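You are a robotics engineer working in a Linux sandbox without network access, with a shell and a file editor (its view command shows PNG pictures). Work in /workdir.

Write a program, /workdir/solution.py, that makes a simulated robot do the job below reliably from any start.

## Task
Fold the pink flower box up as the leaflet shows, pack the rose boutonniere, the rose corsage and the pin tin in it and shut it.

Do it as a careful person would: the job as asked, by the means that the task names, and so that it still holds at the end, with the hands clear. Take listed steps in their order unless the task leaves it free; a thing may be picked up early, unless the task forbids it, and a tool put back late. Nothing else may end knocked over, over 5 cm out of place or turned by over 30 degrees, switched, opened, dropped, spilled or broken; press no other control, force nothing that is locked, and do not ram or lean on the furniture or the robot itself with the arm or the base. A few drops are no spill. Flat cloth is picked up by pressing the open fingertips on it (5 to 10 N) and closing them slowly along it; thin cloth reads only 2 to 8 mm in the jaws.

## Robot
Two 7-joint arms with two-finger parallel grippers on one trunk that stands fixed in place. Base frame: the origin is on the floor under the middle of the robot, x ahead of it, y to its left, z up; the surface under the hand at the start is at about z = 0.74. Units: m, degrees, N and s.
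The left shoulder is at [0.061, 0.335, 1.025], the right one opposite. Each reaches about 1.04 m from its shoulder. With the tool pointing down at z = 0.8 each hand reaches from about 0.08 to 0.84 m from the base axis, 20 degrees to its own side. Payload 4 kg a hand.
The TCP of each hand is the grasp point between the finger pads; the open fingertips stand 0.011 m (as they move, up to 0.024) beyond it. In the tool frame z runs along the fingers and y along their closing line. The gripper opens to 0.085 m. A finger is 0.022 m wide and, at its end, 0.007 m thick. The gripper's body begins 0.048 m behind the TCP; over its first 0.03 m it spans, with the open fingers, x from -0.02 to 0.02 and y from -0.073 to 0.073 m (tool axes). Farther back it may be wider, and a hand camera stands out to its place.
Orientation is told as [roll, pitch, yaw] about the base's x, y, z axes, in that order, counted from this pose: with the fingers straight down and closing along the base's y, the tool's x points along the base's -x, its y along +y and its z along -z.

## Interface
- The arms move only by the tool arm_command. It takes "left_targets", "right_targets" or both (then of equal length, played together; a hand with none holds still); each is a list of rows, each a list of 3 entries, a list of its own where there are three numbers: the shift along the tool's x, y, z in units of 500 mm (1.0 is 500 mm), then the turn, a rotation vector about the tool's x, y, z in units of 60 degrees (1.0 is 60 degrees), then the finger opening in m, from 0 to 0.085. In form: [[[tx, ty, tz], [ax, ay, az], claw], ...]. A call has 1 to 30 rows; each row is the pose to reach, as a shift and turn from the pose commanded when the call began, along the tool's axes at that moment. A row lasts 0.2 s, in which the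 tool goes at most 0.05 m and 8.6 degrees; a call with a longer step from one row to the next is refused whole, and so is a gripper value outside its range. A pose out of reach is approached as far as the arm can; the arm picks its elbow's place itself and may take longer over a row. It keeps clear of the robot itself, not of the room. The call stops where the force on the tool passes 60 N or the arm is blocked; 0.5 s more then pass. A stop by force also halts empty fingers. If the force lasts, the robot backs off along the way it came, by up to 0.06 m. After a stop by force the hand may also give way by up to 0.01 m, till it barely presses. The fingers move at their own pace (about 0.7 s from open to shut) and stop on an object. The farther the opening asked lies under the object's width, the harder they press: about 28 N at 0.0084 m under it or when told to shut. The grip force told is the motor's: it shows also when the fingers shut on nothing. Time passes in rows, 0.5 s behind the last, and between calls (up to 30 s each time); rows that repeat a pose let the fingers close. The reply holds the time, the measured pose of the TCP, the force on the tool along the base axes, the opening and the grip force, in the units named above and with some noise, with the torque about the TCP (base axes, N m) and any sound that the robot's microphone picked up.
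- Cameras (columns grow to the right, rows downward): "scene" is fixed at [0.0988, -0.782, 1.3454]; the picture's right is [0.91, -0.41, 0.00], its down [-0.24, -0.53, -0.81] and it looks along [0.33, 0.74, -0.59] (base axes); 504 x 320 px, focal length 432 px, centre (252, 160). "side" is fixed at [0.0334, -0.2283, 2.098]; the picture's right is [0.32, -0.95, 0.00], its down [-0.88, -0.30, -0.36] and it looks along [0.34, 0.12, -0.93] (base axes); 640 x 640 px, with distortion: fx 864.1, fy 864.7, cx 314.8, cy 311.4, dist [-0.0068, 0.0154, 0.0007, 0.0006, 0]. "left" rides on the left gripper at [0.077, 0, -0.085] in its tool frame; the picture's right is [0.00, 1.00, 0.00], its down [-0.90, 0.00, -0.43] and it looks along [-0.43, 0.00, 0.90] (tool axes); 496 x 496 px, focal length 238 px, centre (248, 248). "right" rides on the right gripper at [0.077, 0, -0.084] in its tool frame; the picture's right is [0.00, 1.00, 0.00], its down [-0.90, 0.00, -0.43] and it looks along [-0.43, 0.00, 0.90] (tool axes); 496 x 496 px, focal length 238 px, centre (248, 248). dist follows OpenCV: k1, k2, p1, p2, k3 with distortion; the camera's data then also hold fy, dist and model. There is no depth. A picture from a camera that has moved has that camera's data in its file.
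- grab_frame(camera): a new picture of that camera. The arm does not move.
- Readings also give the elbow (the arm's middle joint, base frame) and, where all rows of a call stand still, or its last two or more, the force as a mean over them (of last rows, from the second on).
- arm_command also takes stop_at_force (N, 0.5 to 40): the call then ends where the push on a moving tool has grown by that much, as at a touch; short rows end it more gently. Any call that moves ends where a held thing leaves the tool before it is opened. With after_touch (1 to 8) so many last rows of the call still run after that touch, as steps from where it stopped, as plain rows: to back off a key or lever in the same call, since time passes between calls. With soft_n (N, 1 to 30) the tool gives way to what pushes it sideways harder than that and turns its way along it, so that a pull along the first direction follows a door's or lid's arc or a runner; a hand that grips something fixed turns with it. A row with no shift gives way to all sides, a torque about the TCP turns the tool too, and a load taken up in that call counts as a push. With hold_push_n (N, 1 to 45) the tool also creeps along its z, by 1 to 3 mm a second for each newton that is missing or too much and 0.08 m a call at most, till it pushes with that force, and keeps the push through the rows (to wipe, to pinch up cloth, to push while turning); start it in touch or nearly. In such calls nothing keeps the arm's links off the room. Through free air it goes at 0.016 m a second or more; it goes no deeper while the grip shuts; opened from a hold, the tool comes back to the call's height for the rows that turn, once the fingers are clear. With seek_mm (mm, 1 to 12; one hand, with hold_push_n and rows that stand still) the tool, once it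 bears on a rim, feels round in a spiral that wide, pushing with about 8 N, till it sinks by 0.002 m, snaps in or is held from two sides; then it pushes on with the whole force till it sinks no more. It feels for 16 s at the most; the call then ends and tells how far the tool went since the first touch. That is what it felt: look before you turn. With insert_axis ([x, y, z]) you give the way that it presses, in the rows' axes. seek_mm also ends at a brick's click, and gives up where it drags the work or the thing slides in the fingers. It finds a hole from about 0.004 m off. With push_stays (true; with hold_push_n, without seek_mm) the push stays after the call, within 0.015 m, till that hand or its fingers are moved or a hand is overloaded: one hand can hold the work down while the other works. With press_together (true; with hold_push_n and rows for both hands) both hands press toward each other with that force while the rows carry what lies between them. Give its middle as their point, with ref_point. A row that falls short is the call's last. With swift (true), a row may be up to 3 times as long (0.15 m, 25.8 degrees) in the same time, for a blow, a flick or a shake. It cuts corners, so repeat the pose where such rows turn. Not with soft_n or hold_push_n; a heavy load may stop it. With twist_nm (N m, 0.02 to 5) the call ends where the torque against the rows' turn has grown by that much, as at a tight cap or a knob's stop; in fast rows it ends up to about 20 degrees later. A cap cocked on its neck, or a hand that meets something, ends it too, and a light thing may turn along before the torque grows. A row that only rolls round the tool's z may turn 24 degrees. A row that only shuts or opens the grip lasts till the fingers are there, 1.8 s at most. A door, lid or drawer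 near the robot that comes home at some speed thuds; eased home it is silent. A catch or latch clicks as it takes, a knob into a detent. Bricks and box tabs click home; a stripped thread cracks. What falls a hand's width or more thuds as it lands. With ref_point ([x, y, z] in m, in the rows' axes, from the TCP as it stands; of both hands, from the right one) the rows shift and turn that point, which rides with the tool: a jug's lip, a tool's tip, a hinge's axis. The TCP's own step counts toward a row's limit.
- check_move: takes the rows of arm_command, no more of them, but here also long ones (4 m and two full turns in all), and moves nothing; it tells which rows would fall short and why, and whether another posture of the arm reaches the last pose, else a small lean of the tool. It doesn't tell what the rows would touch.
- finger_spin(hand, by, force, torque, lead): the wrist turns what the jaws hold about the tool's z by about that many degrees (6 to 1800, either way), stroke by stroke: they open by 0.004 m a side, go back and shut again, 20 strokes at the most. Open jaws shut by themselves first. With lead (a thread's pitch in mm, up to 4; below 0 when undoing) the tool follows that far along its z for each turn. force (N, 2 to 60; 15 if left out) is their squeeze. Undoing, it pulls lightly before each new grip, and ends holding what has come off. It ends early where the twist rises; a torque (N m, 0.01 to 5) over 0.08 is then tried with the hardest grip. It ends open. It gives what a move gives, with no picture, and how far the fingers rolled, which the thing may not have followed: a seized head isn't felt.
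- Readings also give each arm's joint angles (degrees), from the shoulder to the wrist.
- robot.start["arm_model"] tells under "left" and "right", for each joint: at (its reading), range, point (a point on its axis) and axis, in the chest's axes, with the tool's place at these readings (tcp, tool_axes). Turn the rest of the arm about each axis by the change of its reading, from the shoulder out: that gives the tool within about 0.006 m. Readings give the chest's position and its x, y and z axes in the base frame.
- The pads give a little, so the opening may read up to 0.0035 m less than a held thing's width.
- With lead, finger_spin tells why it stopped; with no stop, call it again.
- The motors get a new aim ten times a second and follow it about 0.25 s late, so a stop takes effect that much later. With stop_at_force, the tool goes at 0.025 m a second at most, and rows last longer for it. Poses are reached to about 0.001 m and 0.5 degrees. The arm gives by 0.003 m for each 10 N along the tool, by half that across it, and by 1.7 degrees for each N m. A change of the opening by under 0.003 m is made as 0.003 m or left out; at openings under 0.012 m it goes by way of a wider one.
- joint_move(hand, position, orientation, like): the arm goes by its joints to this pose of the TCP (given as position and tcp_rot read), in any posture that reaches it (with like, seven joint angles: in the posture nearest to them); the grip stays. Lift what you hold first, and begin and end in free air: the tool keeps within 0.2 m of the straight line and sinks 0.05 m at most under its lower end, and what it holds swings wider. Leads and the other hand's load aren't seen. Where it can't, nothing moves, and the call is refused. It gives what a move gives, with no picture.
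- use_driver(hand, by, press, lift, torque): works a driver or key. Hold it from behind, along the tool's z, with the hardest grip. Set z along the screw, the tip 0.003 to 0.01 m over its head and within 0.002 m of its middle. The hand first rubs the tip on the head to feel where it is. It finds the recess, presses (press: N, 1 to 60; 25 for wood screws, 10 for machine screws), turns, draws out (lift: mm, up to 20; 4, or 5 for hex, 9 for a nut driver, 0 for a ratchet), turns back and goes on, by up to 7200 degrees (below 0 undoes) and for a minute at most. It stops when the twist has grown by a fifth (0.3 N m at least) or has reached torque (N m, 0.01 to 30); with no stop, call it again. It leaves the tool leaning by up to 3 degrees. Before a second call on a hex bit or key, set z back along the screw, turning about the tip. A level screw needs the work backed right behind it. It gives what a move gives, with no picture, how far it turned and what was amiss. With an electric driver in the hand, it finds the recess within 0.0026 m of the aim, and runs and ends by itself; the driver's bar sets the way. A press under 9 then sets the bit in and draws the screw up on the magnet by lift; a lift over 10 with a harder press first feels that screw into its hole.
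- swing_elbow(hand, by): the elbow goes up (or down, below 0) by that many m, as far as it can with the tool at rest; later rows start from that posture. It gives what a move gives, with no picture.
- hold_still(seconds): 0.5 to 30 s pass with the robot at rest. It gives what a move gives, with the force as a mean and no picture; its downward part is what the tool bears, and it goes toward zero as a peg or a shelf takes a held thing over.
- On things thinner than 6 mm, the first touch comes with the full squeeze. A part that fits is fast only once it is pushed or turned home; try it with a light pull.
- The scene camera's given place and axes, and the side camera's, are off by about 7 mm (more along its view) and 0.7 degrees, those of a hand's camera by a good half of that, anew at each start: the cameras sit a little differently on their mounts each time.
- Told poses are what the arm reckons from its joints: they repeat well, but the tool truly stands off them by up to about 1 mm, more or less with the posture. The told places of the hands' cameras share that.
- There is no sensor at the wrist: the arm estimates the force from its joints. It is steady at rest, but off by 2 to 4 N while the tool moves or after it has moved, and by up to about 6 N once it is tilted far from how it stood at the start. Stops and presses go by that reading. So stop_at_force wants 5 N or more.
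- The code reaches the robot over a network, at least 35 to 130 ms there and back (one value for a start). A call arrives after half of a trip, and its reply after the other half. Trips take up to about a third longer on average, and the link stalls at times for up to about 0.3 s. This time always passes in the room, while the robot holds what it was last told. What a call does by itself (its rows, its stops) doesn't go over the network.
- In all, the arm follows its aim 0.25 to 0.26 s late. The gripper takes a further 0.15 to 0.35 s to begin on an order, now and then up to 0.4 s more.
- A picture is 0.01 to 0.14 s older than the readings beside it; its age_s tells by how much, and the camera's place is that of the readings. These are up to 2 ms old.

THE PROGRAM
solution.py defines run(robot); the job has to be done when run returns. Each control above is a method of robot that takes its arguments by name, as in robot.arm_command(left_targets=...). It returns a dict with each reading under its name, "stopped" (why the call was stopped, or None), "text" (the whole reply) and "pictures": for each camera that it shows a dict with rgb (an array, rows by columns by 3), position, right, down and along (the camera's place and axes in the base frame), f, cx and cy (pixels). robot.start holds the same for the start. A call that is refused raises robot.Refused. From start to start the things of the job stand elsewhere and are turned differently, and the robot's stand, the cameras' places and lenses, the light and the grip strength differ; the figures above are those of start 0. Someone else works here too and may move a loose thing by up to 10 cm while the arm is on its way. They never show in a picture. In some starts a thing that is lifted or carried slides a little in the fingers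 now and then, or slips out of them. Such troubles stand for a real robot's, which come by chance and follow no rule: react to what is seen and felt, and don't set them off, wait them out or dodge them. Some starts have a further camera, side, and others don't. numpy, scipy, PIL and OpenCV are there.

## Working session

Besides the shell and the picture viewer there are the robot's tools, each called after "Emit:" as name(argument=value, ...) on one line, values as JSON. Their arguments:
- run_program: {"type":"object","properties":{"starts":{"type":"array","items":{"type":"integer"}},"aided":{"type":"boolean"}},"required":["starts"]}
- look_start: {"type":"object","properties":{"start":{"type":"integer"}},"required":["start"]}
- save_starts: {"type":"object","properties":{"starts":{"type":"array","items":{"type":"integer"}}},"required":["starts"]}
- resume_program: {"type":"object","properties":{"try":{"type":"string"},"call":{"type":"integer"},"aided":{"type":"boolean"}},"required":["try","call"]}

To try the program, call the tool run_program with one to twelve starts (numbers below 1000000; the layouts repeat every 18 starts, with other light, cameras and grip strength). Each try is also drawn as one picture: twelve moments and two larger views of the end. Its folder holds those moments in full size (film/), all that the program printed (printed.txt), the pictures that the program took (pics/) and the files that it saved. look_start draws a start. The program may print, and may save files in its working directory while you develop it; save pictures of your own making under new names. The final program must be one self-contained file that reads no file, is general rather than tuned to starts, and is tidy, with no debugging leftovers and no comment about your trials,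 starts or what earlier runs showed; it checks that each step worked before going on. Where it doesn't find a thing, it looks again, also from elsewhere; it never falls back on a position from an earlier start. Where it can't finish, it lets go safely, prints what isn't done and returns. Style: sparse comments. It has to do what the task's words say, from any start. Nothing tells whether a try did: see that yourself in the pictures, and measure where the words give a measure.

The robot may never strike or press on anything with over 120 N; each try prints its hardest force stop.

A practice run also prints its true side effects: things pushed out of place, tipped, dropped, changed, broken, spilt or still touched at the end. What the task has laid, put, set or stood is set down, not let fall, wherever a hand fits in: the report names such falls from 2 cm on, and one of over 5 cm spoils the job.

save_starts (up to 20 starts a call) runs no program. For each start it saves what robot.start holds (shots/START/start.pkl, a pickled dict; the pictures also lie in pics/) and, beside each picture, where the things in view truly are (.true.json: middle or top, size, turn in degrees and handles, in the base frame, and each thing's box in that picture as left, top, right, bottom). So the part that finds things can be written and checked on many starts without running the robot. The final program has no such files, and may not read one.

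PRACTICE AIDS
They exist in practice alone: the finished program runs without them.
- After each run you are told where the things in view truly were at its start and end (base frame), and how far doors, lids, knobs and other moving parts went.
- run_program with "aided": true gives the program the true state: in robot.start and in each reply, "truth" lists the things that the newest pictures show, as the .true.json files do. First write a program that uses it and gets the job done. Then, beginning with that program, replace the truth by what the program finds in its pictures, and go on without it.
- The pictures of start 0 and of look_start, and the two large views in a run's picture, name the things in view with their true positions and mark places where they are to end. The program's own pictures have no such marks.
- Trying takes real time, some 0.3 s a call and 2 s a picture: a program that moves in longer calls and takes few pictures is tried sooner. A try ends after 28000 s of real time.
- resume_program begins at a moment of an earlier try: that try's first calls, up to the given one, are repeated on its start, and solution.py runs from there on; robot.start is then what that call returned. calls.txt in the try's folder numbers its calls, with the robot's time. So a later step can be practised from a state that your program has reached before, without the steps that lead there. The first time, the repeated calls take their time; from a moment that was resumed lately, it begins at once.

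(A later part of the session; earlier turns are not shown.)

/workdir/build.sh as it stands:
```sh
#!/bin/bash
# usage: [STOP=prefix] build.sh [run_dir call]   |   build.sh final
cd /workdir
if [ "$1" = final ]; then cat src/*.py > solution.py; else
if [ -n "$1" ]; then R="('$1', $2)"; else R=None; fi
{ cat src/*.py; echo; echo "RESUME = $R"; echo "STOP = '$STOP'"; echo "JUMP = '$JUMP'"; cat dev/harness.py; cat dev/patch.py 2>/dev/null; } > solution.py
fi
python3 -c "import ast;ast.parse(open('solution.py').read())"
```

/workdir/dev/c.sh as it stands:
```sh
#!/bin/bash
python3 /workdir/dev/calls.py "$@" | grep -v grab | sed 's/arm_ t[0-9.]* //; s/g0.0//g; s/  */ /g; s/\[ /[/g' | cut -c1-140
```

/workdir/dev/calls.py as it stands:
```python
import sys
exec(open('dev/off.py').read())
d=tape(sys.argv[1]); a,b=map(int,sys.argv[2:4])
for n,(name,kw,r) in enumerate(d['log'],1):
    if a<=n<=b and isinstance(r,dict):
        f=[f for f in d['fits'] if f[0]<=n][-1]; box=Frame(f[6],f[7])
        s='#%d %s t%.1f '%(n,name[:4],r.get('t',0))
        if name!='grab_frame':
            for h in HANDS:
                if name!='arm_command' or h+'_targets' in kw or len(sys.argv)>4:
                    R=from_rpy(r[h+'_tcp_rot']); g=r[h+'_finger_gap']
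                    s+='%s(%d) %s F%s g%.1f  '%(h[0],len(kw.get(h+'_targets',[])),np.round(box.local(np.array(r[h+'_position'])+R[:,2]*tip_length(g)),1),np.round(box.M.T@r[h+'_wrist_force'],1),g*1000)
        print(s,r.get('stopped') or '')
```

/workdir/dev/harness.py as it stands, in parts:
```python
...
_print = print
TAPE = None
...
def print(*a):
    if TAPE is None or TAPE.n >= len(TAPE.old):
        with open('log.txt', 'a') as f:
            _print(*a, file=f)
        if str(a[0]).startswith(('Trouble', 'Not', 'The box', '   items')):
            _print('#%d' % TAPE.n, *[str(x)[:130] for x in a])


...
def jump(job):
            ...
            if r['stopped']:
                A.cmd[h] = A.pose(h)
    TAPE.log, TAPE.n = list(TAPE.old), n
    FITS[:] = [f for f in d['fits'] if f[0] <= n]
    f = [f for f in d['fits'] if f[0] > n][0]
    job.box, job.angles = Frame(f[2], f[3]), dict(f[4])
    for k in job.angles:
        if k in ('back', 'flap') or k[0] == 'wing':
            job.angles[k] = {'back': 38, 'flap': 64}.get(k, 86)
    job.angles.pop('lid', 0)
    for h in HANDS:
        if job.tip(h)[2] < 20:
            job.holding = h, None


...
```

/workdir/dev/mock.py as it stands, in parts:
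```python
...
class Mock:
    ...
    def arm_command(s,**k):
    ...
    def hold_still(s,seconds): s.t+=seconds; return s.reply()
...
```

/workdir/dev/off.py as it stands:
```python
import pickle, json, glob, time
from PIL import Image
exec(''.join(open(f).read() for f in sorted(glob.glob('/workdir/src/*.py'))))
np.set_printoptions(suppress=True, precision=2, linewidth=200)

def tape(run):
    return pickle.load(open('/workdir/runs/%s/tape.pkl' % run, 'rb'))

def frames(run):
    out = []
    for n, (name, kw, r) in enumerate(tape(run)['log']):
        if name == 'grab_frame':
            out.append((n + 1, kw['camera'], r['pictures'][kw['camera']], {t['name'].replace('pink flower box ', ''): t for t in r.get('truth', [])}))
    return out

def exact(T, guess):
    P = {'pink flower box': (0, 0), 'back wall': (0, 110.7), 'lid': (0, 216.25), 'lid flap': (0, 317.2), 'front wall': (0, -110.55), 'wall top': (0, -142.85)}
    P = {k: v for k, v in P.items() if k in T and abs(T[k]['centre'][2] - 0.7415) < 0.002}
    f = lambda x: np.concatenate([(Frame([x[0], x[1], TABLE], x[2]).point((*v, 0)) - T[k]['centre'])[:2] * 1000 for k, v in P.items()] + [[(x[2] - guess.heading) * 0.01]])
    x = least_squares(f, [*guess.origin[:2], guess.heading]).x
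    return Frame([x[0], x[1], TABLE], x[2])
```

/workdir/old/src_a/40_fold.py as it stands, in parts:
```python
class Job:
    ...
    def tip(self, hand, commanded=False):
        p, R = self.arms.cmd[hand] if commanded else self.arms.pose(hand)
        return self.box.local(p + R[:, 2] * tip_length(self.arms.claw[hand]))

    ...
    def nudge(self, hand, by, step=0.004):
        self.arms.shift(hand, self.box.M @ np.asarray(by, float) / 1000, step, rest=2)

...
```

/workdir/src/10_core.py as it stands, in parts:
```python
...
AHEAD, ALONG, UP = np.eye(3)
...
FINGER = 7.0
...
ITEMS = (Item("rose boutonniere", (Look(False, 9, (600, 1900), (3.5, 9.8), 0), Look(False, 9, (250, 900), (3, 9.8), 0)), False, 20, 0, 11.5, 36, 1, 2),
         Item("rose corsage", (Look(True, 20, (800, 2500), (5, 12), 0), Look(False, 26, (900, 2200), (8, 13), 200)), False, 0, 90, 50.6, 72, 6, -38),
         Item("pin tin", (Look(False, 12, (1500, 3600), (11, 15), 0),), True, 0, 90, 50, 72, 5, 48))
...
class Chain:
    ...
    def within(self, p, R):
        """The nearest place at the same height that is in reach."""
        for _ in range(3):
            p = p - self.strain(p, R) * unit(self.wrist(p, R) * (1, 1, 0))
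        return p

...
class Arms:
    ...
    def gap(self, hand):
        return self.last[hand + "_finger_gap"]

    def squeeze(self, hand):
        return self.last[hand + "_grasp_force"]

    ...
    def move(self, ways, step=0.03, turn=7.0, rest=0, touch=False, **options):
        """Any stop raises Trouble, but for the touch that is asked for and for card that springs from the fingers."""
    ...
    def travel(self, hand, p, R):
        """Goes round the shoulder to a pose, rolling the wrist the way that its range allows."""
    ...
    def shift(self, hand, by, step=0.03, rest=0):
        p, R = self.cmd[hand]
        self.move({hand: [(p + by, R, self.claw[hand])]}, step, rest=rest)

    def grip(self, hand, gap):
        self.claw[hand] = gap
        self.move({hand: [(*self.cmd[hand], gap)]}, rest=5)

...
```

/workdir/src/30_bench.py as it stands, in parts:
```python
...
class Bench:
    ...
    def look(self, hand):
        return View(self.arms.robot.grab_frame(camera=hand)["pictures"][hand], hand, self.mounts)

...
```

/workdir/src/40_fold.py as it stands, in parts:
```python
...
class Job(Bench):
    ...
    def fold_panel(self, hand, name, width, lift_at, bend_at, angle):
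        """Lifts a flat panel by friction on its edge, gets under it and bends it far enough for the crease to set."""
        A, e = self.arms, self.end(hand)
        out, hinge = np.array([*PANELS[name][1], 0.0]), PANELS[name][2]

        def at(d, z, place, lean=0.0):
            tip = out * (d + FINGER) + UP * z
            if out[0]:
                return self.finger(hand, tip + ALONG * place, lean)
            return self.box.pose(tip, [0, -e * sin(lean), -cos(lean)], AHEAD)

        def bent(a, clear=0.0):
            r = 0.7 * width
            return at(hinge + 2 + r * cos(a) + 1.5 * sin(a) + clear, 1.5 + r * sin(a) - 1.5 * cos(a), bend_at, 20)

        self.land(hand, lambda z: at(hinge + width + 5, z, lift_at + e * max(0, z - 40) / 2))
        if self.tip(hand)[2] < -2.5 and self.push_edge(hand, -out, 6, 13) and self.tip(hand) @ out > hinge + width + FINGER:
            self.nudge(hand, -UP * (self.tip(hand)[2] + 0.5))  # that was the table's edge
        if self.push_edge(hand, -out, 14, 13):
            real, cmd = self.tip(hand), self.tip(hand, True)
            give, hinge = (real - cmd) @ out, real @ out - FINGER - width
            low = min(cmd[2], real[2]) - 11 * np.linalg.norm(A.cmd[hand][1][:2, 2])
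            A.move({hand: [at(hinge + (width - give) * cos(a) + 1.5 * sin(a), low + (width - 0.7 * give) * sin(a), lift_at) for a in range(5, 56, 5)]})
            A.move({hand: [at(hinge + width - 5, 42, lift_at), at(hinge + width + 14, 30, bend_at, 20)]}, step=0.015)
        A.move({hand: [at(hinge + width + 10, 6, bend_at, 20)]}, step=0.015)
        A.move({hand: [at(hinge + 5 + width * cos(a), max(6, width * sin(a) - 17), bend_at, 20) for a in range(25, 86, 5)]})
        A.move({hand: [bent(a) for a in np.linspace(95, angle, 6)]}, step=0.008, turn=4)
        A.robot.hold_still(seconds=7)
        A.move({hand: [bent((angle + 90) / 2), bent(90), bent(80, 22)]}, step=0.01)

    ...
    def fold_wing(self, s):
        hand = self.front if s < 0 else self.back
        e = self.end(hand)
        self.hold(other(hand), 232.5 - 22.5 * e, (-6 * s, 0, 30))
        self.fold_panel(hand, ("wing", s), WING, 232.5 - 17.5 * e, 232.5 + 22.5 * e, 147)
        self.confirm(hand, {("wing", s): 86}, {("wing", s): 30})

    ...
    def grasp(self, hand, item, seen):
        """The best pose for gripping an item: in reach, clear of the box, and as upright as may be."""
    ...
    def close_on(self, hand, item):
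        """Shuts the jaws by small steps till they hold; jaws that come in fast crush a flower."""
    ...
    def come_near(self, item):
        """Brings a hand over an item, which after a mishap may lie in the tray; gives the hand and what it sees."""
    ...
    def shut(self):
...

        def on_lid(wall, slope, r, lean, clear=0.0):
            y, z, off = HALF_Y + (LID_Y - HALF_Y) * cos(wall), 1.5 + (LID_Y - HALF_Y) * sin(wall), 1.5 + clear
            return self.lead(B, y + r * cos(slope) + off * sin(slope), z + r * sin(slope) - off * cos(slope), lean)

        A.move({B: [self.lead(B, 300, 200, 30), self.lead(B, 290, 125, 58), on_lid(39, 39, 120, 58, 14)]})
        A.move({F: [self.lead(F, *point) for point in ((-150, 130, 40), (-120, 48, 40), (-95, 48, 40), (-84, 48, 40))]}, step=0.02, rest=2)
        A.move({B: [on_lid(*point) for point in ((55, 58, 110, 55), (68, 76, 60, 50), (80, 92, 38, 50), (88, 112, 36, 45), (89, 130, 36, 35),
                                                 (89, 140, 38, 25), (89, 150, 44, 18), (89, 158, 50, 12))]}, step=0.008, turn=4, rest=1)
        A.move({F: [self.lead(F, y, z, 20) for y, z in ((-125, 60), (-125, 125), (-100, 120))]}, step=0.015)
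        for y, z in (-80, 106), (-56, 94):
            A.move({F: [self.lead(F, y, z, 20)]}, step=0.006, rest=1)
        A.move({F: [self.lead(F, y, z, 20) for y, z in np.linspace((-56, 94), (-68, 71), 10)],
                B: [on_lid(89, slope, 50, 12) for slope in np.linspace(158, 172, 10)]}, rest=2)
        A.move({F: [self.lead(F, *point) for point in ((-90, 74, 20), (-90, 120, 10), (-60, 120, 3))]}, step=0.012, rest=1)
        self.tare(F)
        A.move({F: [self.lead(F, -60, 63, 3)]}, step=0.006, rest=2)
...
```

```bash
cd /workdir; python3 - <<'E'
import re
p='src/40_fold.py'; s=open(p).read()
s=s.replace('''            self.nudge(hand, -UP * (self.tip(hand)[2] + 0.5))  # that was the table's edge
''','''            self.nudge(hand, out * 6)  # that was the table's edge
            self.nudge(hand, UP * (0.7 - self.tip(hand)[2]))
''')
s=s.replace('''            give, hinge = (real - cmd) @ out, real @ out - FINGER - width
''','''            give, hinge = (real - cmd) @ out, np.clip(real @ out - FINGER - width, hinge - 2, hinge + 2)
''')
s=s.replace("232.5 + 22.5 * e, 147)","232.5 + 22.5 * e, 156)").replace('{("wing", s): 86}','{("wing", s): 90}')
s=s.replace("(89, 158, 50, 12))]}, step=0.008, turn=4, rest=1)","(89, 158, 50, 12))]}, step=0.008, turn=4, rest=1, stop_at_force=15)")
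open(p,'w').write(s)
p='src/10_core.py'; s=open(p).read()
s=s.replace("50.6, 72, 6, -38","50.6, 72, 10.5, -38")
open(p,'w').write(s)
p='dev/harness.py'; s=open(p).read()
s=s.replace("{'back': 38, 'flap': 64}.get(k, 86)","{'back': 38, 'flap': 64}.get(k, 90)")
open(p,'w').write(s)
E
grep -n "86" src/20_see.py src/25_plan.py | head
cat > dev/patch.py <<'E'


def exp(job):
    A, item = job.arms, ITEMS[1]
    job.tried = 0
    for rep in range(4):
        hand, seen = job.come_near(item)
        p, R = job.grasp(hand, item, seen)
        A.claw[hand] = item.approach / 1000
        A.travel(hand, A.chain[hand].within(p - 0.11 * R[:, 2], R), R)
        A.move({hand: [(p, R, A.claw[hand])]}, rest=1, stop_at_force=9)
        n = TAPE.n
        ok = job.close_on(hand, item)
        g = ['%.1f/%.1f F%.0f%s' % (r[hand + '_finger_gap'] * 1000, r[hand + '_grasp_force'], r[hand + '_wrist_force'][2], '!' * bool(r['stopped'])) for _, _, r in TAPE.log[n:]]
        A.carrier = hand
        try:
            A.shift(hand, 0.015 * UP, rest=1)
            A.shift(hand, job.box.M[:, 0] * 0.004 * (-1) ** rep, rest=1)
            job.look(hand)
            t = TAPE.T[item.name]
            _print(*g[-4:], '| up %.1f/%.1f' % (A.gap(hand) * 1000, A.squeeze(hand)), t['centre'][2], t['tilt'])
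            A.shift(hand, -0.014 * UP, step=0.008, rest=1)
        except Trouble as e:
            _print(*g[-4:], e)
        A.carrier = None
        A.grip(hand, 0.062)
        A.shift(hand, 0.1 * UP)


Job.steps = lambda self: [("finding the blank", self.find_blank), ('exp', lambda: exp(self))]
E
./build.sh
```

```text
src/20_see.py:11:        "front": ("base", (0, -1), HALF_Y, mirrored([(86, -139.5), (86, -HALF_Y)])),
src/20_see.py:14:        "back": ("base", (0, 1), HALF_Y, mirrored([(86, HALF_Y), (86, LID_Y)])),
src/20_see.py:17:    wing = [(WING_X, 145), (92, 147), (101, 153), (110, 163), (120.5, 178), (132.1, 199), (132.1, 266), (WING_X, 286)]
src/20_see.py:61:            r = r * 0.86 / np.median((r / g)[table])
```

Emit:
run_program(starts=[3,14,7,17], aided=true)

```text
start 3: the program crashed; ended at 56 s after 26 calls; force stops 0; side effects: none; picture: runs/063_start3/film.png
truly, at the start (base frame, m): pink flower box middle [0.612, -0.086, 0.741], turned 3.0 degrees; rose boutonniere middle [0.614, -0.345, 0.753], turned 2.0 degrees; pink flower box inside top [0.612, -0.084, 0.743], turned 3.0 degrees; rose corsage middle [0.554, 0.343, 0.755], turned -42.0 degrees; pin tin middle [0.463, -0.372, 0.75], turned -98.0 degrees; pink flower box left lid wing middle [0.496, 0.127, 0.741], turned to 0.0 degrees (shut 90.0, open 0.0); pink flower box lid middle [0.6, 0.13, 0.741], turned to 0.0 degrees (shut 90.0, open 0.0); pink flower box lid flap middle [0.595, 0.231, 0.741], turned to 0.0 degrees (shut 90.0, open 0.0); pink flower box left back ear middle [0.491, 0.015, 0.741], turned to 0.0 degrees (shut 90.0, open 0.0); pink flower box back wall middle [0.606, 0.025, 0.741], turned to -0.0 degrees (shut 90.0, open 0.0); pink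 flower box right lid wing middle [0.704, 0.139, 0.741], turned to 0.0 degrees (shut 90.0, open 0.0); pink flower box right back ear middle [0.722, 0.028, 0.741], turned to 0.0 degrees (shut 90.0, open 0.0); pink flower box left side middle [0.497, -0.092, 0.741], turned to -0.0 degrees (shut 90.0, open 0.0); pink flower box left front ear middle [0.503, -0.2, 0.741], turned to -0.0 degrees (shut 90.0, open 0.0); pink flower box inner wall middle [0.622, -0.261, 0.741], turned to -0.0 degrees (shut 90.0, open 0.0); pink flower box wall top middle [0.62, -0.229, 0.741], turned to -0.0 degrees (shut 90.0, open 0.0)
truly, at the end (base frame, m): pink flower box middle [0.612, -0.086, 0.741], turned 3.0 degrees; rose boutonniere middle [0.614, -0.345, 0.753], turned 2.0 degrees; pink flower box inside top [0.612, -0.084, 0.743], turned 3.0 degrees; rose corsage middle [0.554, 0.343, 0.755], turned -42.0 degrees; pin tin middle [0.463, -0.372, 0.75], turned -98.0 degrees; pink flower box left lid wing middle [0.496, 0.127, 0.741], turned to 0.0 degrees (shut 90.0, open 0.0); pink flower box lid flap middle [0.595, 0.231, 0.741], turned to 0.0 degrees (shut 90.0, open 0.0); pink flower box lid middle [0.6, 0.13, 0.741], turned to 0.0 degrees (shut 90.0, open 0.0); pink flower box left front ear middle [0.503, -0.2, 0.741], turned to -0.0 degrees (shut 90.0, open 0.0); pink flower box left back ear middle [0.491, 0.015, 0.741], turned to 0.0 degrees (shut 90.0, open 0.0)
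truly, parts that move: pink flower box left lid wing turns from 90 (shut) to 0 (open) degrees: 0 at the start, 0 to 0 on the way, 0 at the end; pink flower box lid turns from 90 (shut) to 0 (open) degrees: 0 at the start, 0 to 0 on the way, 0 at the end; pink flower box lid flap turns from 90 (shut) to 0 (open) degrees: 0 at the start, 0 to 0 on the way, 0 at the end; pink flower box left back ear turns from 90 (shut) to 0 (open) degrees: 0 at the start, 0 to 0 on the way, 0 at the end; pink flower box back wall turns from 90 (shut) to 0 (open) degrees: -0 at the start, -0 to -0 on the way, -0 at the end; pink flower box right lid wing turns from 90 (shut) to 0 (open) degrees: 0 at the start, 0 to 0 on the way, 0 at the end; pink flower box right back ear turns from 90 (shut) to 0 (open) degrees: 0 at the start, 0 to 0 on the way, 0 at the end; pink flower box left side turns from 90 (shut) to 0 (open) degrees: -0 at the start, -0 to -0 on the way, -0 at the end
Traceback (most recent call last):
  File "solution.py", line 1496, in run
    _run(TAPE)
    ~~~~^^^^^^
  File "solution.py", line 1274, in run
    if not job.attempt(name, step):
           ~~~~~~~~~~~^^^^^^^^^^^^
  File "solution.py", line 1432, in attempt
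    ok = _attempt(self, name, step)
  File "solution.py", line 848, in attempt
    step()
    ~~~~^^
  File "solution.py", line 1530, in <lambda>
    Job.steps = lambda self: [("finding the blank", self.find_blank), ('exp', lambda: exp(self))]
                                                                                      ~~~^^^^^^
  File "solution.py", line 1507, in exp
    hand, seen = job.come_near(item)
                 ~~~~~~~~~~~~~^^^^^^
  File "solution.py", line 1144, in come_near
    p, R = self.grasp(hand, item, seen)
           ~~~~~~~~~~^^^^^^^^^^^^^^^^^^
  File "solution.py", line 1116, in grasp
    faults = 3 * max(0, 5 - clearance(p, R, item.approach, points)) + 5000 * abs(chain.strain(p, R)) + cramped / 2
                            ~~~~~~~~~^^^^^^^^^^^^^^^^^^^^^^^^^^^^^
  File "solution.py", line 97, in clearance
    return min(np.max([abs(y) - wide, abs(x) - thick, -h], 0).min(), np.max([abs(y) - 25, abs(x - 70) - 30, 80 - h], 0).min())
               ~~~~~~~~~~~~~~~~~~~~~~~~~~~~~~~~~~~~~~~~~~~~~~~~~~^^
ValueError: zero-size array to reduction operation minimum which has no identity

start 14: the program crashed; ended at 58 s after 26 calls; force stops 0; side effects: none; picture: runs/063_start14/film.png
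truly, at the start (base frame, m): pink flower box middle [0.579, -0.064, 0.741], turned 23.0 degrees; rose boutonniere middle [0.45, -0.332, 0.753], turned -33.0 degrees; pink flower box inside top [0.578, -0.063, 0.743], turned 23.0 degrees; rose corsage middle [0.554, 0.435, 0.755], turned 76.0 degrees; pin tin middle [0.627, -0.435, 0.75], turned -116.0 degrees; pink flower box back wall middle [0.534, 0.037, 0.741], turned to -0.0 degrees (shut 90.0, open 0.0); pink flower box lid middle [0.493, 0.134, 0.741], turned to 0.0 degrees (shut 90.0, open 0.0); pink flower box right back ear middle [0.642, 0.08, 0.741], turned to 0.0 degrees (shut 90.0, open 0.0); pink flower box right lid wing middle [0.587, 0.179, 0.741], turned to 0.0 degrees (shut 90.0, open 0.0); pink flower box left back ear middle [0.43, -0.011, 0.741], turned to 0.0 degrees (shut 90.0, open 0.0); pink flower box left lid wing middle [0.395, 0.096, 0.741], turned to 0.0 degrees (shut 90.0, open 0.0); pink flower box lid flap middle [0.452, 0.227, 0.741], turned to 0.0 degrees (shut 90.0, open 0.0); pink flower box left front ear middle [0.515, -0.209, 0.741], turned to -0.0 degrees (shut 90.0, open 0.0); pink flower box right side middle [0.685, -0.018, 0.741], turned to -0.0 degrees (shut 90.0, open 0.0); pink flower box left side middle [0.472, -0.11, 0.741], turned to -0.0 degrees (shut 90.0, open 0.0); pink flower box wall top middle [0.635, -0.196, 0.741], turned to -0.0 degrees (shut 90.0, open 0.0)
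truly, at the end (base frame, m): pink flower box middle [0.579, -0.064, 0.741], turned 23.0 degrees; rose boutonniere middle [0.45, -0.332, 0.753], turned -33.0 degrees; pink flower box inside top [0.578, -0.063, 0.743], turned 23.0 degrees; rose corsage middle [0.554, 0.435, 0.755], turned 76.0 degrees; pin tin middle [0.627, -0.435, 0.75], turned -116.0 degrees; pink flower box lid flap middle [0.452, 0.227, 0.741], turned to 0.0 degrees (shut 90.0, open 0.0); pink flower box lid middle [0.493, 0.134, 0.741], turned to 0.0 degrees (shut 90.0, open 0.0); pink flower box left lid wing middle [0.395, 0.096, 0.741], turned to 0.0 degrees (shut 90.0, open 0.0); pink flower box right lid wing middle [0.587, 0.179, 0.741], turned to 0.0 degrees (shut 90.0, open 0.0); pink flower box left front ear middle [0.515, -0.209, 0.741], turned to -0.0 degrees (shut 90.0, open 0.0)
truly, parts that move: pink flower box back wall turns from 90 (shut) to 0 (open) degrees: -0 at the start, -0 to -0 on the way, -0 at the end; pink flower box lid turns from 90 (shut) to 0 (open) degrees: 0 at the start, 0 to 0 on the way, 0 at the end; pink flower box right back ear turns from 90 (shut) to 0 (open) degrees: 0 at the start, 0 to 0 on the way, 0 at the end; pink flower box right lid wing turns from 90 (shut) to 0 (open) degrees: 0 at the start, 0 to 0 on the way, 0 at the end; pink flower box left back ear turns from 90 (shut) to 0 (open) degrees: 0 at the start, 0 to 0 on the way, 0 at the end; pink flower box left lid wing turns from 90 (shut) to 0 (open) degrees: 0 at the start, 0 to 0 on the way, 0 at the end; pink flower box lid flap turns from 90 (shut) to 0 (open) degrees: 0 at the start, 0 to 0 on the way, 0 at the end; pink flower box left front ear turns from 90 (shut) to 0 (open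) degrees: -0 at the start, -0 to -0 on the way, -0 at the end
Traceback (most recent call last):
  File "solution.py", line 1496, in run
    _run(TAPE)
    ~~~~^^^^^^
  File "solution.py", line 1274, in run
    if not job.attempt(name, step):
           ~~~~~~~~~~~^^^^^^^^^^^^
  File "solution.py", line 1432, in attempt
    ok = _attempt(self, name, step)
  File "solution.py", line 848, in attempt
    step()
    ~~~~^^
  File "solution.py", line 1530, in <lambda>
    Job.steps = lambda self: [("finding the blank", self.find_blank), ('exp', lambda: exp(self))]
                                                                                      ~~~^^^^^^
  File "solution.py", line 1507, in exp
    hand, seen = job.come_near(item)
                 ~~~~~~~~~~~~~^^^^^^
  File "solution.py", line 1144, in come_near
    p, R = self.grasp(hand, item, seen)
           ~~~~~~~~~~^^^^^^^^^^^^^^^^^^
  File "solution.py", line 1116, in grasp
    faults = 3 * max(0, 5 - clearance(p, R, item.approach, points)) + 5000 * abs(chain.strain(p, R)) + cramped / 2
                            ~~~~~~~~~^^^^^^^^^^^^^^^^^^^^^^^^^^^^^
  File "solution.py", line 97, in clearance
    return min(np.max([abs(y) - wide, abs(x) - thick, -h], 0).min(), np.max([abs(y) - 25, abs(x - 70) - 30, 80 - h], 0).min())
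               ~~~~~~~~~~~~~~~~~~~~~~~~~~~~~~~~~~~~~~~~~~~~~~~~~~^^
ValueError: zero-size array to reduction operation minimum which has no identity

start 7: the program crashed; ended at 54 s after 26 calls; force stops 0; side effects: none; picture: runs/063_start7/film.png
truly, at the start (base frame, m): pink flower box middle [0.395, -0.091, 0.741], turned -32.0 degrees; rose boutonniere middle [0.52, -0.277, 0.753], turned -28.0 degrees; pink flower box inside top [0.396, -0.089, 0.743], turned -32.0 degrees; rose corsage middle [0.495, 0.359, 0.755], turned 99.0 degrees; pin tin middle [0.37, -0.368, 0.75], turned -1.0 degrees; pink flower box lid middle [0.509, 0.093, 0.741], turned to 0.0 degrees (shut 90.0, open 0.0); pink flower box right lid wing middle [0.6, 0.04, 0.741], turned to 0.0 degrees (shut 90.0, open 0.0); pink flower box lid flap middle [0.563, 0.178, 0.741], turned to 0.0 degrees (shut 90.0, open 0.0); pink flower box back wall middle [0.453, 0.003, 0.741], turned to -0.0 degrees (shut 90.0, open 0.0); pink flower box left lid wing middle [0.423, 0.151, 0.741], turned to 0.0 degrees (shut 90.0, open 0.0); pink flower box right back ear middle [0.55, -0.061, 0.741], turned to 0.0 degrees (shut 90.0, open 0.0); pink flower box right front ear middle [0.435, -0.243, 0.741], turned to -0.0 degrees (shut 90.0, open 0.0); pink flower box left back ear middle [0.354, 0.062, 0.741], turned to 0.0 degrees (shut 90.0, open 0.0); pink flower box right side middle [0.493, -0.152, 0.741], turned to -0.0 degrees (shut 90.0, open 0.0); flower box leaflet middle [0.761, -0.109, 0.873], turned -107.0 degrees; pink flower box wall top middle [0.319, -0.212, 0.741], turned to -0.0 degrees (shut 90.0, open 0.0)
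truly, at the end (base frame, m): pink flower box middle [0.395, -0.091, 0.741], turned -32.0 degrees; rose boutonniere middle [0.52, -0.277, 0.753], turned -28.0 degrees; pink flower box inside top [0.396, -0.089, 0.743], turned -32.0 degrees; rose corsage middle [0.495, 0.359, 0.755], turned 99.0 degrees; pin tin middle [0.37, -0.368, 0.75], turned -1.0 degrees; pink flower box left lid wing middle [0.423, 0.151, 0.741], turned to 0.0 degrees (shut 90.0, open 0.0); pink flower box lid flap middle [0.563, 0.178, 0.741], turned to 0.0 degrees (shut 90.0, open 0.0); pink flower box right front ear middle [0.435, -0.243, 0.741], turned to -0.0 degrees (shut 90.0, open 0.0); pink flower box lid middle [0.509, 0.093, 0.741], turned to 0.0 degrees (shut 90.0, open 0.0); pink flower box left back ear middle [0.354, 0.062, 0.741], turned to 0.0 degrees (shut 90.0, open 0.0); pink flower box inner wall middle [0.302, -0.239, 0.741], turned to -0.0 degrees (shut 90.0, open 0.0); pink flower box wall top middle [0.319, -0.212, 0.741], turned to -0.0 degrees (shut 90.0, open 0.0); pink flower box front wall middle [0.336, -0.184, 0.741], turned to -0.0 degrees (shut 90.0, open 0.0); pink flower box back wall middle [0.453, 0.003, 0.741], turned to -0.0 degrees (shut 90.0, open 0.0)
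truly, parts that move: pink flower box lid turns from 90 (shut) to 0 (open) degrees: 0 at the start, 0 to 0 on the way, 0 at the end; pink flower box right lid wing turns from 90 (shut) to 0 (open) degrees: 0 at the start, 0 to 0 on the way, 0 at the end; pink flower box lid flap turns from 90 (shut) to 0 (open) degrees: 0 at the start, 0 to 0 on the way, 0 at the end; pink flower box back wall turns from 90 (shut) to 0 (open) degrees: -0 at the start, -0 to -0 on the way, -0 at the end; pink flower box left lid wing turns from 90 (shut) to 0 (open) degrees: 0 at the start, 0 to 0 on the way, 0 at the end; pink flower box right back ear turns from 90 (shut) to 0 (open) degrees: 0 at the start, 0 to 0 on the way, 0 at the end; pink flower box right front ear turns from 90 (shut) to 0 (open) degrees: -0 at the start, -0 to -0 on the way, -0 at the end; pink flower box left back ear turns from 90 (shut) to 0 (open) degrees: 0 at the start, 0 to 0 on the way, 0 at the end
Traceback (most recent call last):
  File "solution.py", line 1496, in run
    _run(TAPE)
    ~~~~^^^^^^
  File "solution.py", line 1274, in run
    if not job.attempt(name, step):
           ~~~~~~~~~~~^^^^^^^^^^^^
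  File "solution.py", line 1432, in attempt
    ok = _attempt(self, name, step)
  File "solution.py", line 848, in attempt
    step()
    ~~~~^^
  File "solution.py", line 1530, in <lambda>
    Job.steps = lambda self: [("finding the blank", self.find_blank), ('exp', lambda: exp(self))]
                                                                                      ~~~^^^^^^
  File "solution.py", line 1507, in exp
    hand, seen = job.come_near(item)
                 ~~~~~~~~~~~~~^^^^^^
  File "solution.py", line 1144, in come_near
    p, R = self.grasp(hand, item, seen)
           ~~~~~~~~~~^^^^^^^^^^^^^^^^^^
  File "solution.py", line 1116, in grasp
    faults = 3 * max(0, 5 - clearance(p, R, item.approach, points)) + 5000 * abs(chain.strain(p, R)) + cramped / 2
                            ~~~~~~~~~^^^^^^^^^^^^^^^^^^^^^^^^^^^^^
  File "solution.py", line 97, in clearance
    return min(np.max([abs(y) - wide, abs(x) - thick, -h], 0).min(), np.max([abs(y) - 25, abs(x - 70) - 30, 80 - h], 0).min())
               ~~~~~~~~~~~~~~~~~~~~~~~~~~~~~~~~~~~~~~~~~~~~~~~~~~^^
ValueError: zero-size array to reduction operation minimum which has no identity

start 17: the program crashed; ended at 56 s after 26 calls; force stops 0; side effects: none; picture: runs/063_start17/film.png
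truly, at the start (base frame, m): pink flower box middle [0.61, 0.078, 0.741], turned -174.0 degrees; rose boutonniere middle [0.724, -0.297, 0.753], turned -3.0 degrees; pink flower box inside top [0.61, 0.077, 0.743], turned -174.0 degrees; rose corsage middle [0.718, 0.47, 0.755], turned -47.0 degrees; pin tin middle [0.8, -0.382, 0.75], turned 141.0 degrees; pink flower box right lid wing middle [0.528, -0.151, 0.741], turned to 0.0 degrees (shut 90.0, open 0.0); pink flower box lid middle [0.632, -0.137, 0.741], turned to 0.0 degrees (shut 90.0, open 0.0); pink flower box lid flap middle [0.642, -0.237, 0.741], turned to 0.0 degrees (shut 90.0, open 0.0); pink flower box right back ear middle [0.506, -0.041, 0.741], turned to 0.0 degrees (shut 90.0, open 0.0); pink flower box back wall middle [0.621, -0.032, 0.741], turned to -0.0 degrees (shut 90.0, open 0.0); pink flower box right front ear middle [0.484, 0.174, 0.741], turned to -0.0 degrees (shut 90.0, open 0.0); pink flower box left lid wing middle [0.736, -0.13, 0.741], turned to 0.0 degrees (shut 90.0, open 0.0); pink flower box right side middle [0.495, 0.066, 0.741], turned to -0.0 degrees (shut 90.0, open 0.0); pink flower box front wall middle [0.598, 0.189, 0.741], turned to -0.0 degrees (shut 90.0, open 0.0); pink flower box wall top middle [0.595, 0.221, 0.741], turned to -0.0 degrees (shut 90.0, open 0.0); pink flower box inner wall middle [0.592, 0.252, 0.741], turned to -0.0 degrees (shut 90.0, open 0.0)
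truly, at the end (base frame, m): pink flower box middle [0.61, 0.078, 0.741], turned -174.0 degrees; rose boutonniere middle [0.724, -0.297, 0.753], turned -3.0 degrees; pink flower box inside top [0.61, 0.077, 0.743], turned -174.0 degrees; rose corsage middle [0.718, 0.47, 0.755], turned -47.0 degrees; pin tin middle [0.8, -0.382, 0.75], turned 141.0 degrees; pink flower box right lid wing middle [0.528, -0.151, 0.741], turned to 0.0 degrees (shut 90.0, open 0.0); pink flower box right back ear middle [0.506, -0.041, 0.741], turned to 0.0 degrees (shut 90.0, open 0.0); pink flower box lid flap middle [0.642, -0.237, 0.741], turned to 0.0 degrees (shut 90.0, open 0.0); pink flower box inner wall middle [0.592, 0.252, 0.741], turned to -0.0 degrees (shut 90.0, open 0.0); pink flower box right front ear middle [0.484, 0.174, 0.741], turned to -0.0 degrees (shut 90.0, open 0.0); pink flower box lid middle [0.632, -0.137, 0.741], turned to 0.0 degrees (shut 90.0, open 0.0)
truly, parts that move: pink flower box right lid wing turns from 90 (shut) to 0 (open) degrees: 0 at the start, 0 to 0 on the way, 0 at the end; pink flower box lid turns from 90 (shut) to 0 (open) degrees: 0 at the start, 0 to 0 on the way, 0 at the end; pink flower box lid flap turns from 90 (shut) to 0 (open) degrees: 0 at the start, 0 to 0 on the way, 0 at the end; pink flower box right back ear turns from 90 (shut) to 0 (open) degrees: 0 at the start, 0 to 0 on the way, 0 at the end; pink flower box back wall turns from 90 (shut) to 0 (open) degrees: -0 at the start, -0 to -0 on the way, -0 at the end; pink flower box right front ear turns from 90 (shut) to 0 (open) degrees: -0 at the start, -0 to -0 on the way, -0 at the end; pink flower box left lid wing turns from 90 (shut) to 0 (open) degrees: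 0 at the start, 0 to 0 on the way, 0 at the end; pink flower box right side turns from 90 (shut) to 0 (open) degrees: -0 at the start, -0 to -0 on the way, -0 at the end
Traceback (most recent call last):
  File "solution.py", line 1496, in run
    _run(TAPE)
    ~~~~^^^^^^
  File "solution.py", line 1274, in run
    if not job.attempt(name, step):
           ~~~~~~~~~~~^^^^^^^^^^^^
  File "solution.py", line 1432, in attempt
    ok = _attempt(self, name, step)
  File "solution.py", line 848, in attempt
    step()
    ~~~~^^
  File "solution.py", line 1530, in <lambda>
    Job.steps = lambda self: [("finding the blank", self.find_blank), ('exp', lambda: exp(self))]
                                                                                      ~~~^^^^^^
  File "solution.py", line 1507, in exp
    hand, seen = job.come_near(item)
                 ~~~~~~~~~~~~~^^^^^^
  File "solution.py", line 1144, in come_near
    p, R = self.grasp(hand, item, seen)
           ~~~~~~~~~~^^^^^^^^^^^^^^^^^^
  File "solution.py", line 1116, in grasp
    faults = 3 * max(0, 5 - clearance(p, R, item.approach, points)) + 5000 * abs(chain.strain(p, R)) + cramped / 2
                            ~~~~~~~~~^^^^^^^^^^^^^^^^^^^^^^^^^^^^^
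  File "solution.py", line 97, in clearance
    return min(np.max([abs(y) - wide, abs(x) - thick, -h], 0).min(), np.max([abs(y) - 25, abs(x - 70) - 30, 80 - h], 0).min())
               ~~~~~~~~~~~~~~~~~~~~~~~~~~~~~~~~~~~~~~~~~~~~~~~~~~^^
ValueError: zero-size array to reduction operation minimum which has no identity
```

```bash
cd /workdir; rm dev/patch.py; cat dev/patch_drop.py | head -30; cat > dev/slips.py <<'E'
exec(open('/workdir/dev/off.py').read())
import sys
for run in sys.argv[1:]:
    try: t=tape(run); L=open('/workdir/runs/%s/log.txt'%run).read().split('\n')
    except Exception: continue
    marks=[(int(l.split()[0][1:]),l.split()[-1]) for l in L if l.startswith('#') and ('packing' in l or 'shutting' in l)]
    if not marks: continue
    prev=None; t0=None
    for n,(name,kw,r) in enumerate(t['log'],1):
        if n<=marks[0][0] or not isinstance(r,dict) or name!='arm_command': continue
        what=[m for k,m in marks if k<n][-1]
        if what=='lid': break
        for h in HANDS:
            if not kw.get(h+'_targets'): continue
            z=(r[h+'_position'][2]-TABLE-0.02)*1000
            if prev and prev[h+'_grasp_force']>2 and kw[h+'_targets'][-1][2]>0.001 and r['stopped'] and 'held' in r['stopped'] and r[h+'_grasp_force']<0.9:
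                print(run,'#%d'%n,what,'z %.0f -> %.0f'%((prev[h+'_position'][2]-TABLE-0.02)*1000,z),'squeeze %.1f'%prev[h+'_grasp_force'],r['stopped'][:18], len(kw[h+'_targets']))
        prev=r
E
python3 dev/slips.py $(ls runs | grep "^035\|^04[7-9]\|^05\|^06")
```

```text
DROPS = {'rose boutonniere': ['tray', 'table', 'tray'], 'rose corsage': ['table', 'tray'], 'pin tin': ['table', 'tray']}
_pack, _locate, _travel = Job.pack, Job.locate, Arms.travel
NOW = []
def pack(self, item):
    NOW[:] = [self, item]
    _pack(self, item)
def drop(where):
    if NOW and NOW[0].arms.carries() and DROPS[NOW[1].name][:1] == [where]:
        A = NOW[0].arms
        DROPS[NOW[1].name].pop(0)
        A.grip(A.carrier, A.gap(A.carrier) + 0.005)
        raise Trouble('test drop over the ' + where)
def locate(self, views):
    drop('tray')
    _locate(self, views)
def travel(self, *a):
    drop('table')
    _travel(self, *a)
Job.pack, Job.locate, Arms.travel = pack, locate, travel
TRIES = 7
035_start17 #458 corsage z 92 -> 91 squeeze 10.8 stopped in row 18  22
047_start17 #501 corsage z 7 -> 38 squeeze 3.2 stopped in row 2 ( 2
056_start0 #541 corsage z 11 -> 40 squeeze 2.7 stopped in row 2 ( 2
056_start0 #642 tin z 91 -> 91 squeeze 16.4 stopped in row 7 ( 23
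061_start5 #423 tin z 216 -> 216 squeeze 16.3 stopped in row 5 ( 19
```

```bash
cd /workdir; dev/c.sh 061_start7 386 396 all | cut -c1-75; grep "packing" runs/061_start12/log.txt;  dev/c.sh 061_start12 378 392 all | sed 's/l([0-9]*) [^r]*//' | cut -c1-75; cat > solution.py <<'E'
def run(robot):
    r = robot.start
    h = max(("left", "right"), key=lambda h: r[h + "_grasp_force"] * (r[h + "_finger_gap"] > 0.005))
    print(h, r[h + "_position"])
    robot.arm_command(**{h + "_targets": [[[0, 0, 0], [0, 0, 0], r[h + "_finger_gap"] + 0.01]] * 5})
    robot.hold_still(seconds=2)
E
```

```text
#386 l(6) [56.3 399.6 8.2] F[0.5 -0.3 1. ] g63.5 r(0) [11.9 -318.5 357.5] F
#387 l(6) [56.3 399.5 7.5] F[0.5 -0.3 1. ] g60.8 r(0) [11.9 -318.5 357.5] F
#388 l(6) [56.4 399.6 7.1] F[1.3 -0.3 1.9] g57.7 r(0) [11.9 -318.5 357.5] F
#389 l(6) [56.4 399.3 7.1] F[-0.5 -0.1 3.1] g53.9 r(0) [11.8 -318.6 357.5] 
#390 l(6) [56.6 399.3 7. ] F[-0.5 -0.1 3.9] g51.2 r(0) [11.8 -318.6 357.5] 
#391 l(6) [56.7 399.7 7.4] F[-0.2 -0.2 5.2] g48.7 r(0) [11.8 -318.6 357.5] 
#392 l(2) [57. 399. 39.6] F[-0.1 -2.6 -0.8] g48.7 r(0) [11.9 -318.5 357.4] 
#393 l(6) [57.4 399.6 214.2] F[-0.4 -0.8 0.5] g48.7 r(0) [11.9 -318.5 357.5
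#394 l(15) [0.8 -37.8 213.7] F[-1.4 -0.1 1.2] g48.7 r(0) [11.8 -318.7 357.4
#395 l(6) [1.5 -38.1 88.7] F[-0.1 -1.2 2. ] g48.7 r(0) [11.9 -318.5 357.5] 
#367 t=667 packing the rose boutonniere
#398 t=715 packing the rose corsage
#429 t=768 packing the pin tin
#378 r(6) [181.6 281.6 1.1] F[-0.1 0.2 -0.3] g30.8 
#379 r(6) [181.6 281.6 0.8] F[-0. -0.1 -0.2] g28.0 
#380 r(6) [181.6 281.6 0.6] F[0.1 -0. -0.3] g24.8 
#381 r(6) [181.6 281.6 0.4] F[-0.1 0.1 -0.2] g22.0 
#382 r(6) [181.6 281.6 0.3] F[-0.2 -0.1 -0.2] g18.0 
#383 r(6) [181.7 281.6 0.2] F[0.1 0.1 -0.3] g14.8 
#384 r(6) [181.7 281.6 0.2] F[-0. -0.1 -0.3] g11.6 
#385 r(6) [181.7 281.6 0.2] F[-0.2 0.1 -0.3] g11.2 
#386 r(2) [181.5 281.7 38.7] F[1.6 -0.1 -1.3] g11.2 
#387 r(6) [181.2 282.2 215. ] F[-0.8 0.1 -1. ] g11.2 
#388 r(5) [120.7 281.4 214.1] F[0.6 0.6 -0.7] g11.2 
#389 r(10) [0.2 0.9 214.2] F[1.8 -1.5 -0.8] g11.2 
#390 r(6) [0.5 1.3 89.1] F[0.1 -0. -0.3] g11.2 
#392 r(2) [3. 1.2 59.8] F[-0.1 -0.3 -0.7] g11.2 
```

Emit:
resume_program(try="061_start7", call=393, aided=true)

```text
start 7: the program ran to its end; ended at 694 s after 2 calls; force stops 0; side effects: corsage was dropped, not set down; rose corsage was let fall 21 cm into its place; picture: runs/064_start7/film.png
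truly, at the start (base frame, m): pink flower box middle [0.395, -0.091, 0.741], turned -32.0 degrees; rose boutonniere middle [0.52, -0.277, 0.753], turned -28.0 degrees; pink flower box inside top [0.396, -0.089, 0.743], turned -32.0 degrees; rose corsage middle [0.495, 0.359, 0.755], turned 99.0 degrees; pin tin middle [0.37, -0.368, 0.75], turned -1.0 degrees; pink flower box lid middle [0.509, 0.093, 0.741], turned to 0.0 degrees (shut 90.0, open 0.0); pink flower box right lid wing middle [0.6, 0.04, 0.741], turned to 0.0 degrees (shut 90.0, open 0.0); pink flower box lid flap middle [0.563, 0.178, 0.741], turned to 0.0 degrees (shut 90.0, open 0.0); pink flower box back wall middle [0.453, 0.003, 0.741], turned to -0.0 degrees (shut 90.0, open 0.0); pink flower box left lid wing middle [0.423, 0.151, 0.741], turned to 0.0 degrees (shut 90.0, open 0.0); pink flower box right back ear middle [0.55, -0.061, 0.741], turned to 0.0 degrees (shut 90.0, open 0.0); pink flower box right front ear middle [0.435, -0.243, 0.741], turned to -0.0 degrees (shut 90.0, open 0.0); pink flower box left back ear middle [0.354, 0.062, 0.741], turned to 0.0 degrees (shut 90.0, open 0.0); pink flower box right side middle [0.493, -0.152, 0.741], turned to -0.0 degrees (shut 90.0, open 0.0); flower box leaflet middle [0.761, -0.109, 0.873], turned -107.0 degrees; pink flower box wall top middle [0.319, -0.212, 0.741], turned to -0.0 degrees (shut 90.0, open 0.0)
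truly, at the end (base frame, m): pink flower box middle [0.426, -0.039, 0.741], turned -1.0 degrees; rose boutonniere middle [0.444, -0.037, 0.756], turned -1.0 degrees; pink flower box inside top [0.426, -0.038, 0.743], turned -1.0 degrees; rose corsage middle [0.497, 0.357, 0.755], turned 99.0 degrees; pin tin middle [0.37, -0.368, 0.75], turned -1.0 degrees; pink flower box lid flap middle [0.432, 0.199, 0.9], turned to 63.7 degrees (shut 90.0, open 0.0); pink flower box right lid wing middle [0.514, 0.132, 0.847], turned to 85.7 degrees (shut 90.0, open 0.0); pink flower box lid middle [0.431, 0.146, 0.827], turned to 0.1 degrees (shut 90.0, open 0.0); pink flower box left lid wing middle [0.347, 0.136, 0.847], turned to 86.5 degrees (shut 90.0, open 0.0); pink flower box back wall middle [0.429, 0.065, 0.76], turned to 39.5 degrees (shut 90.0, open 0.0); pink flower box right back ear middle [0.486, 0.04, 0.771], turned to 85.4 degrees (shut 90.0, open 0.0); pink flower box left back ear middle [0.371, 0.042, 0.771], turned to 85.7 degrees (shut 90.0, open 0.0); pink flower box wall top middle [0.424, -0.118, 0.8], turned to 81.3 degrees (shut 90.0, open 0.0); pink flower box front wall middle [0.424, -0.121, 0.771], turned to 89.6 degrees (shut 90.0, open 0.0); pink flower box inner wall middle [0.424, -0.114, 0.772], turned to 97.9 degrees (shut 90.0, open 0.0); pink flower box right front ear middle [0.482, -0.119, 0.771], turned to 89.6 degrees (shut 90.0, open 0.0)
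truly, parts that move: pink flower box lid turns from 90 (shut) to 0 (open) degrees: 0 at the start, -0.4 to 0.8 on the way, 0.1 at the end; pink flower box right lid wing turns from 90 (shut) to 0 (open) degrees: 0 at the start, 0 to 145.6 on the way, 85.7 at the end; pink flower box lid flap turns from 90 (shut) to 0 (open) degrees: 0 at the start, 0 to 109.7 on the way, 63.7 at the end; pink flower box back wall turns from 90 (shut) to 0 (open) degrees: -0 at the start, -0 to 49.5 on the way, 39.5 at the end; pink flower box left lid wing turns from 90 (shut) to 0 (open) degrees: 0 at the start, 0 to 146.9 on the way, 86.5 at the end; pink flower box right back ear turns from 90 (shut) to 0 (open) degrees: 0 at the start, -68.3 to 143.7 on the way, 85.4 at the end; pink flower box right front ear turns from 90 (shut) to 0 (open) degrees: -0 at the start, -68.3 to 144.6 on the way, 89.6 at the end; pink flower box left back ear turns from 90 (shut) to 0 (open) degrees: 0 at the start, -74.4 to 143.6 on the way, 85.7 at the end
left [0.4932, 0.3587, 0.9751]
```

```bash
cd /workdir; ./build.sh
```

```text
(no output)
```

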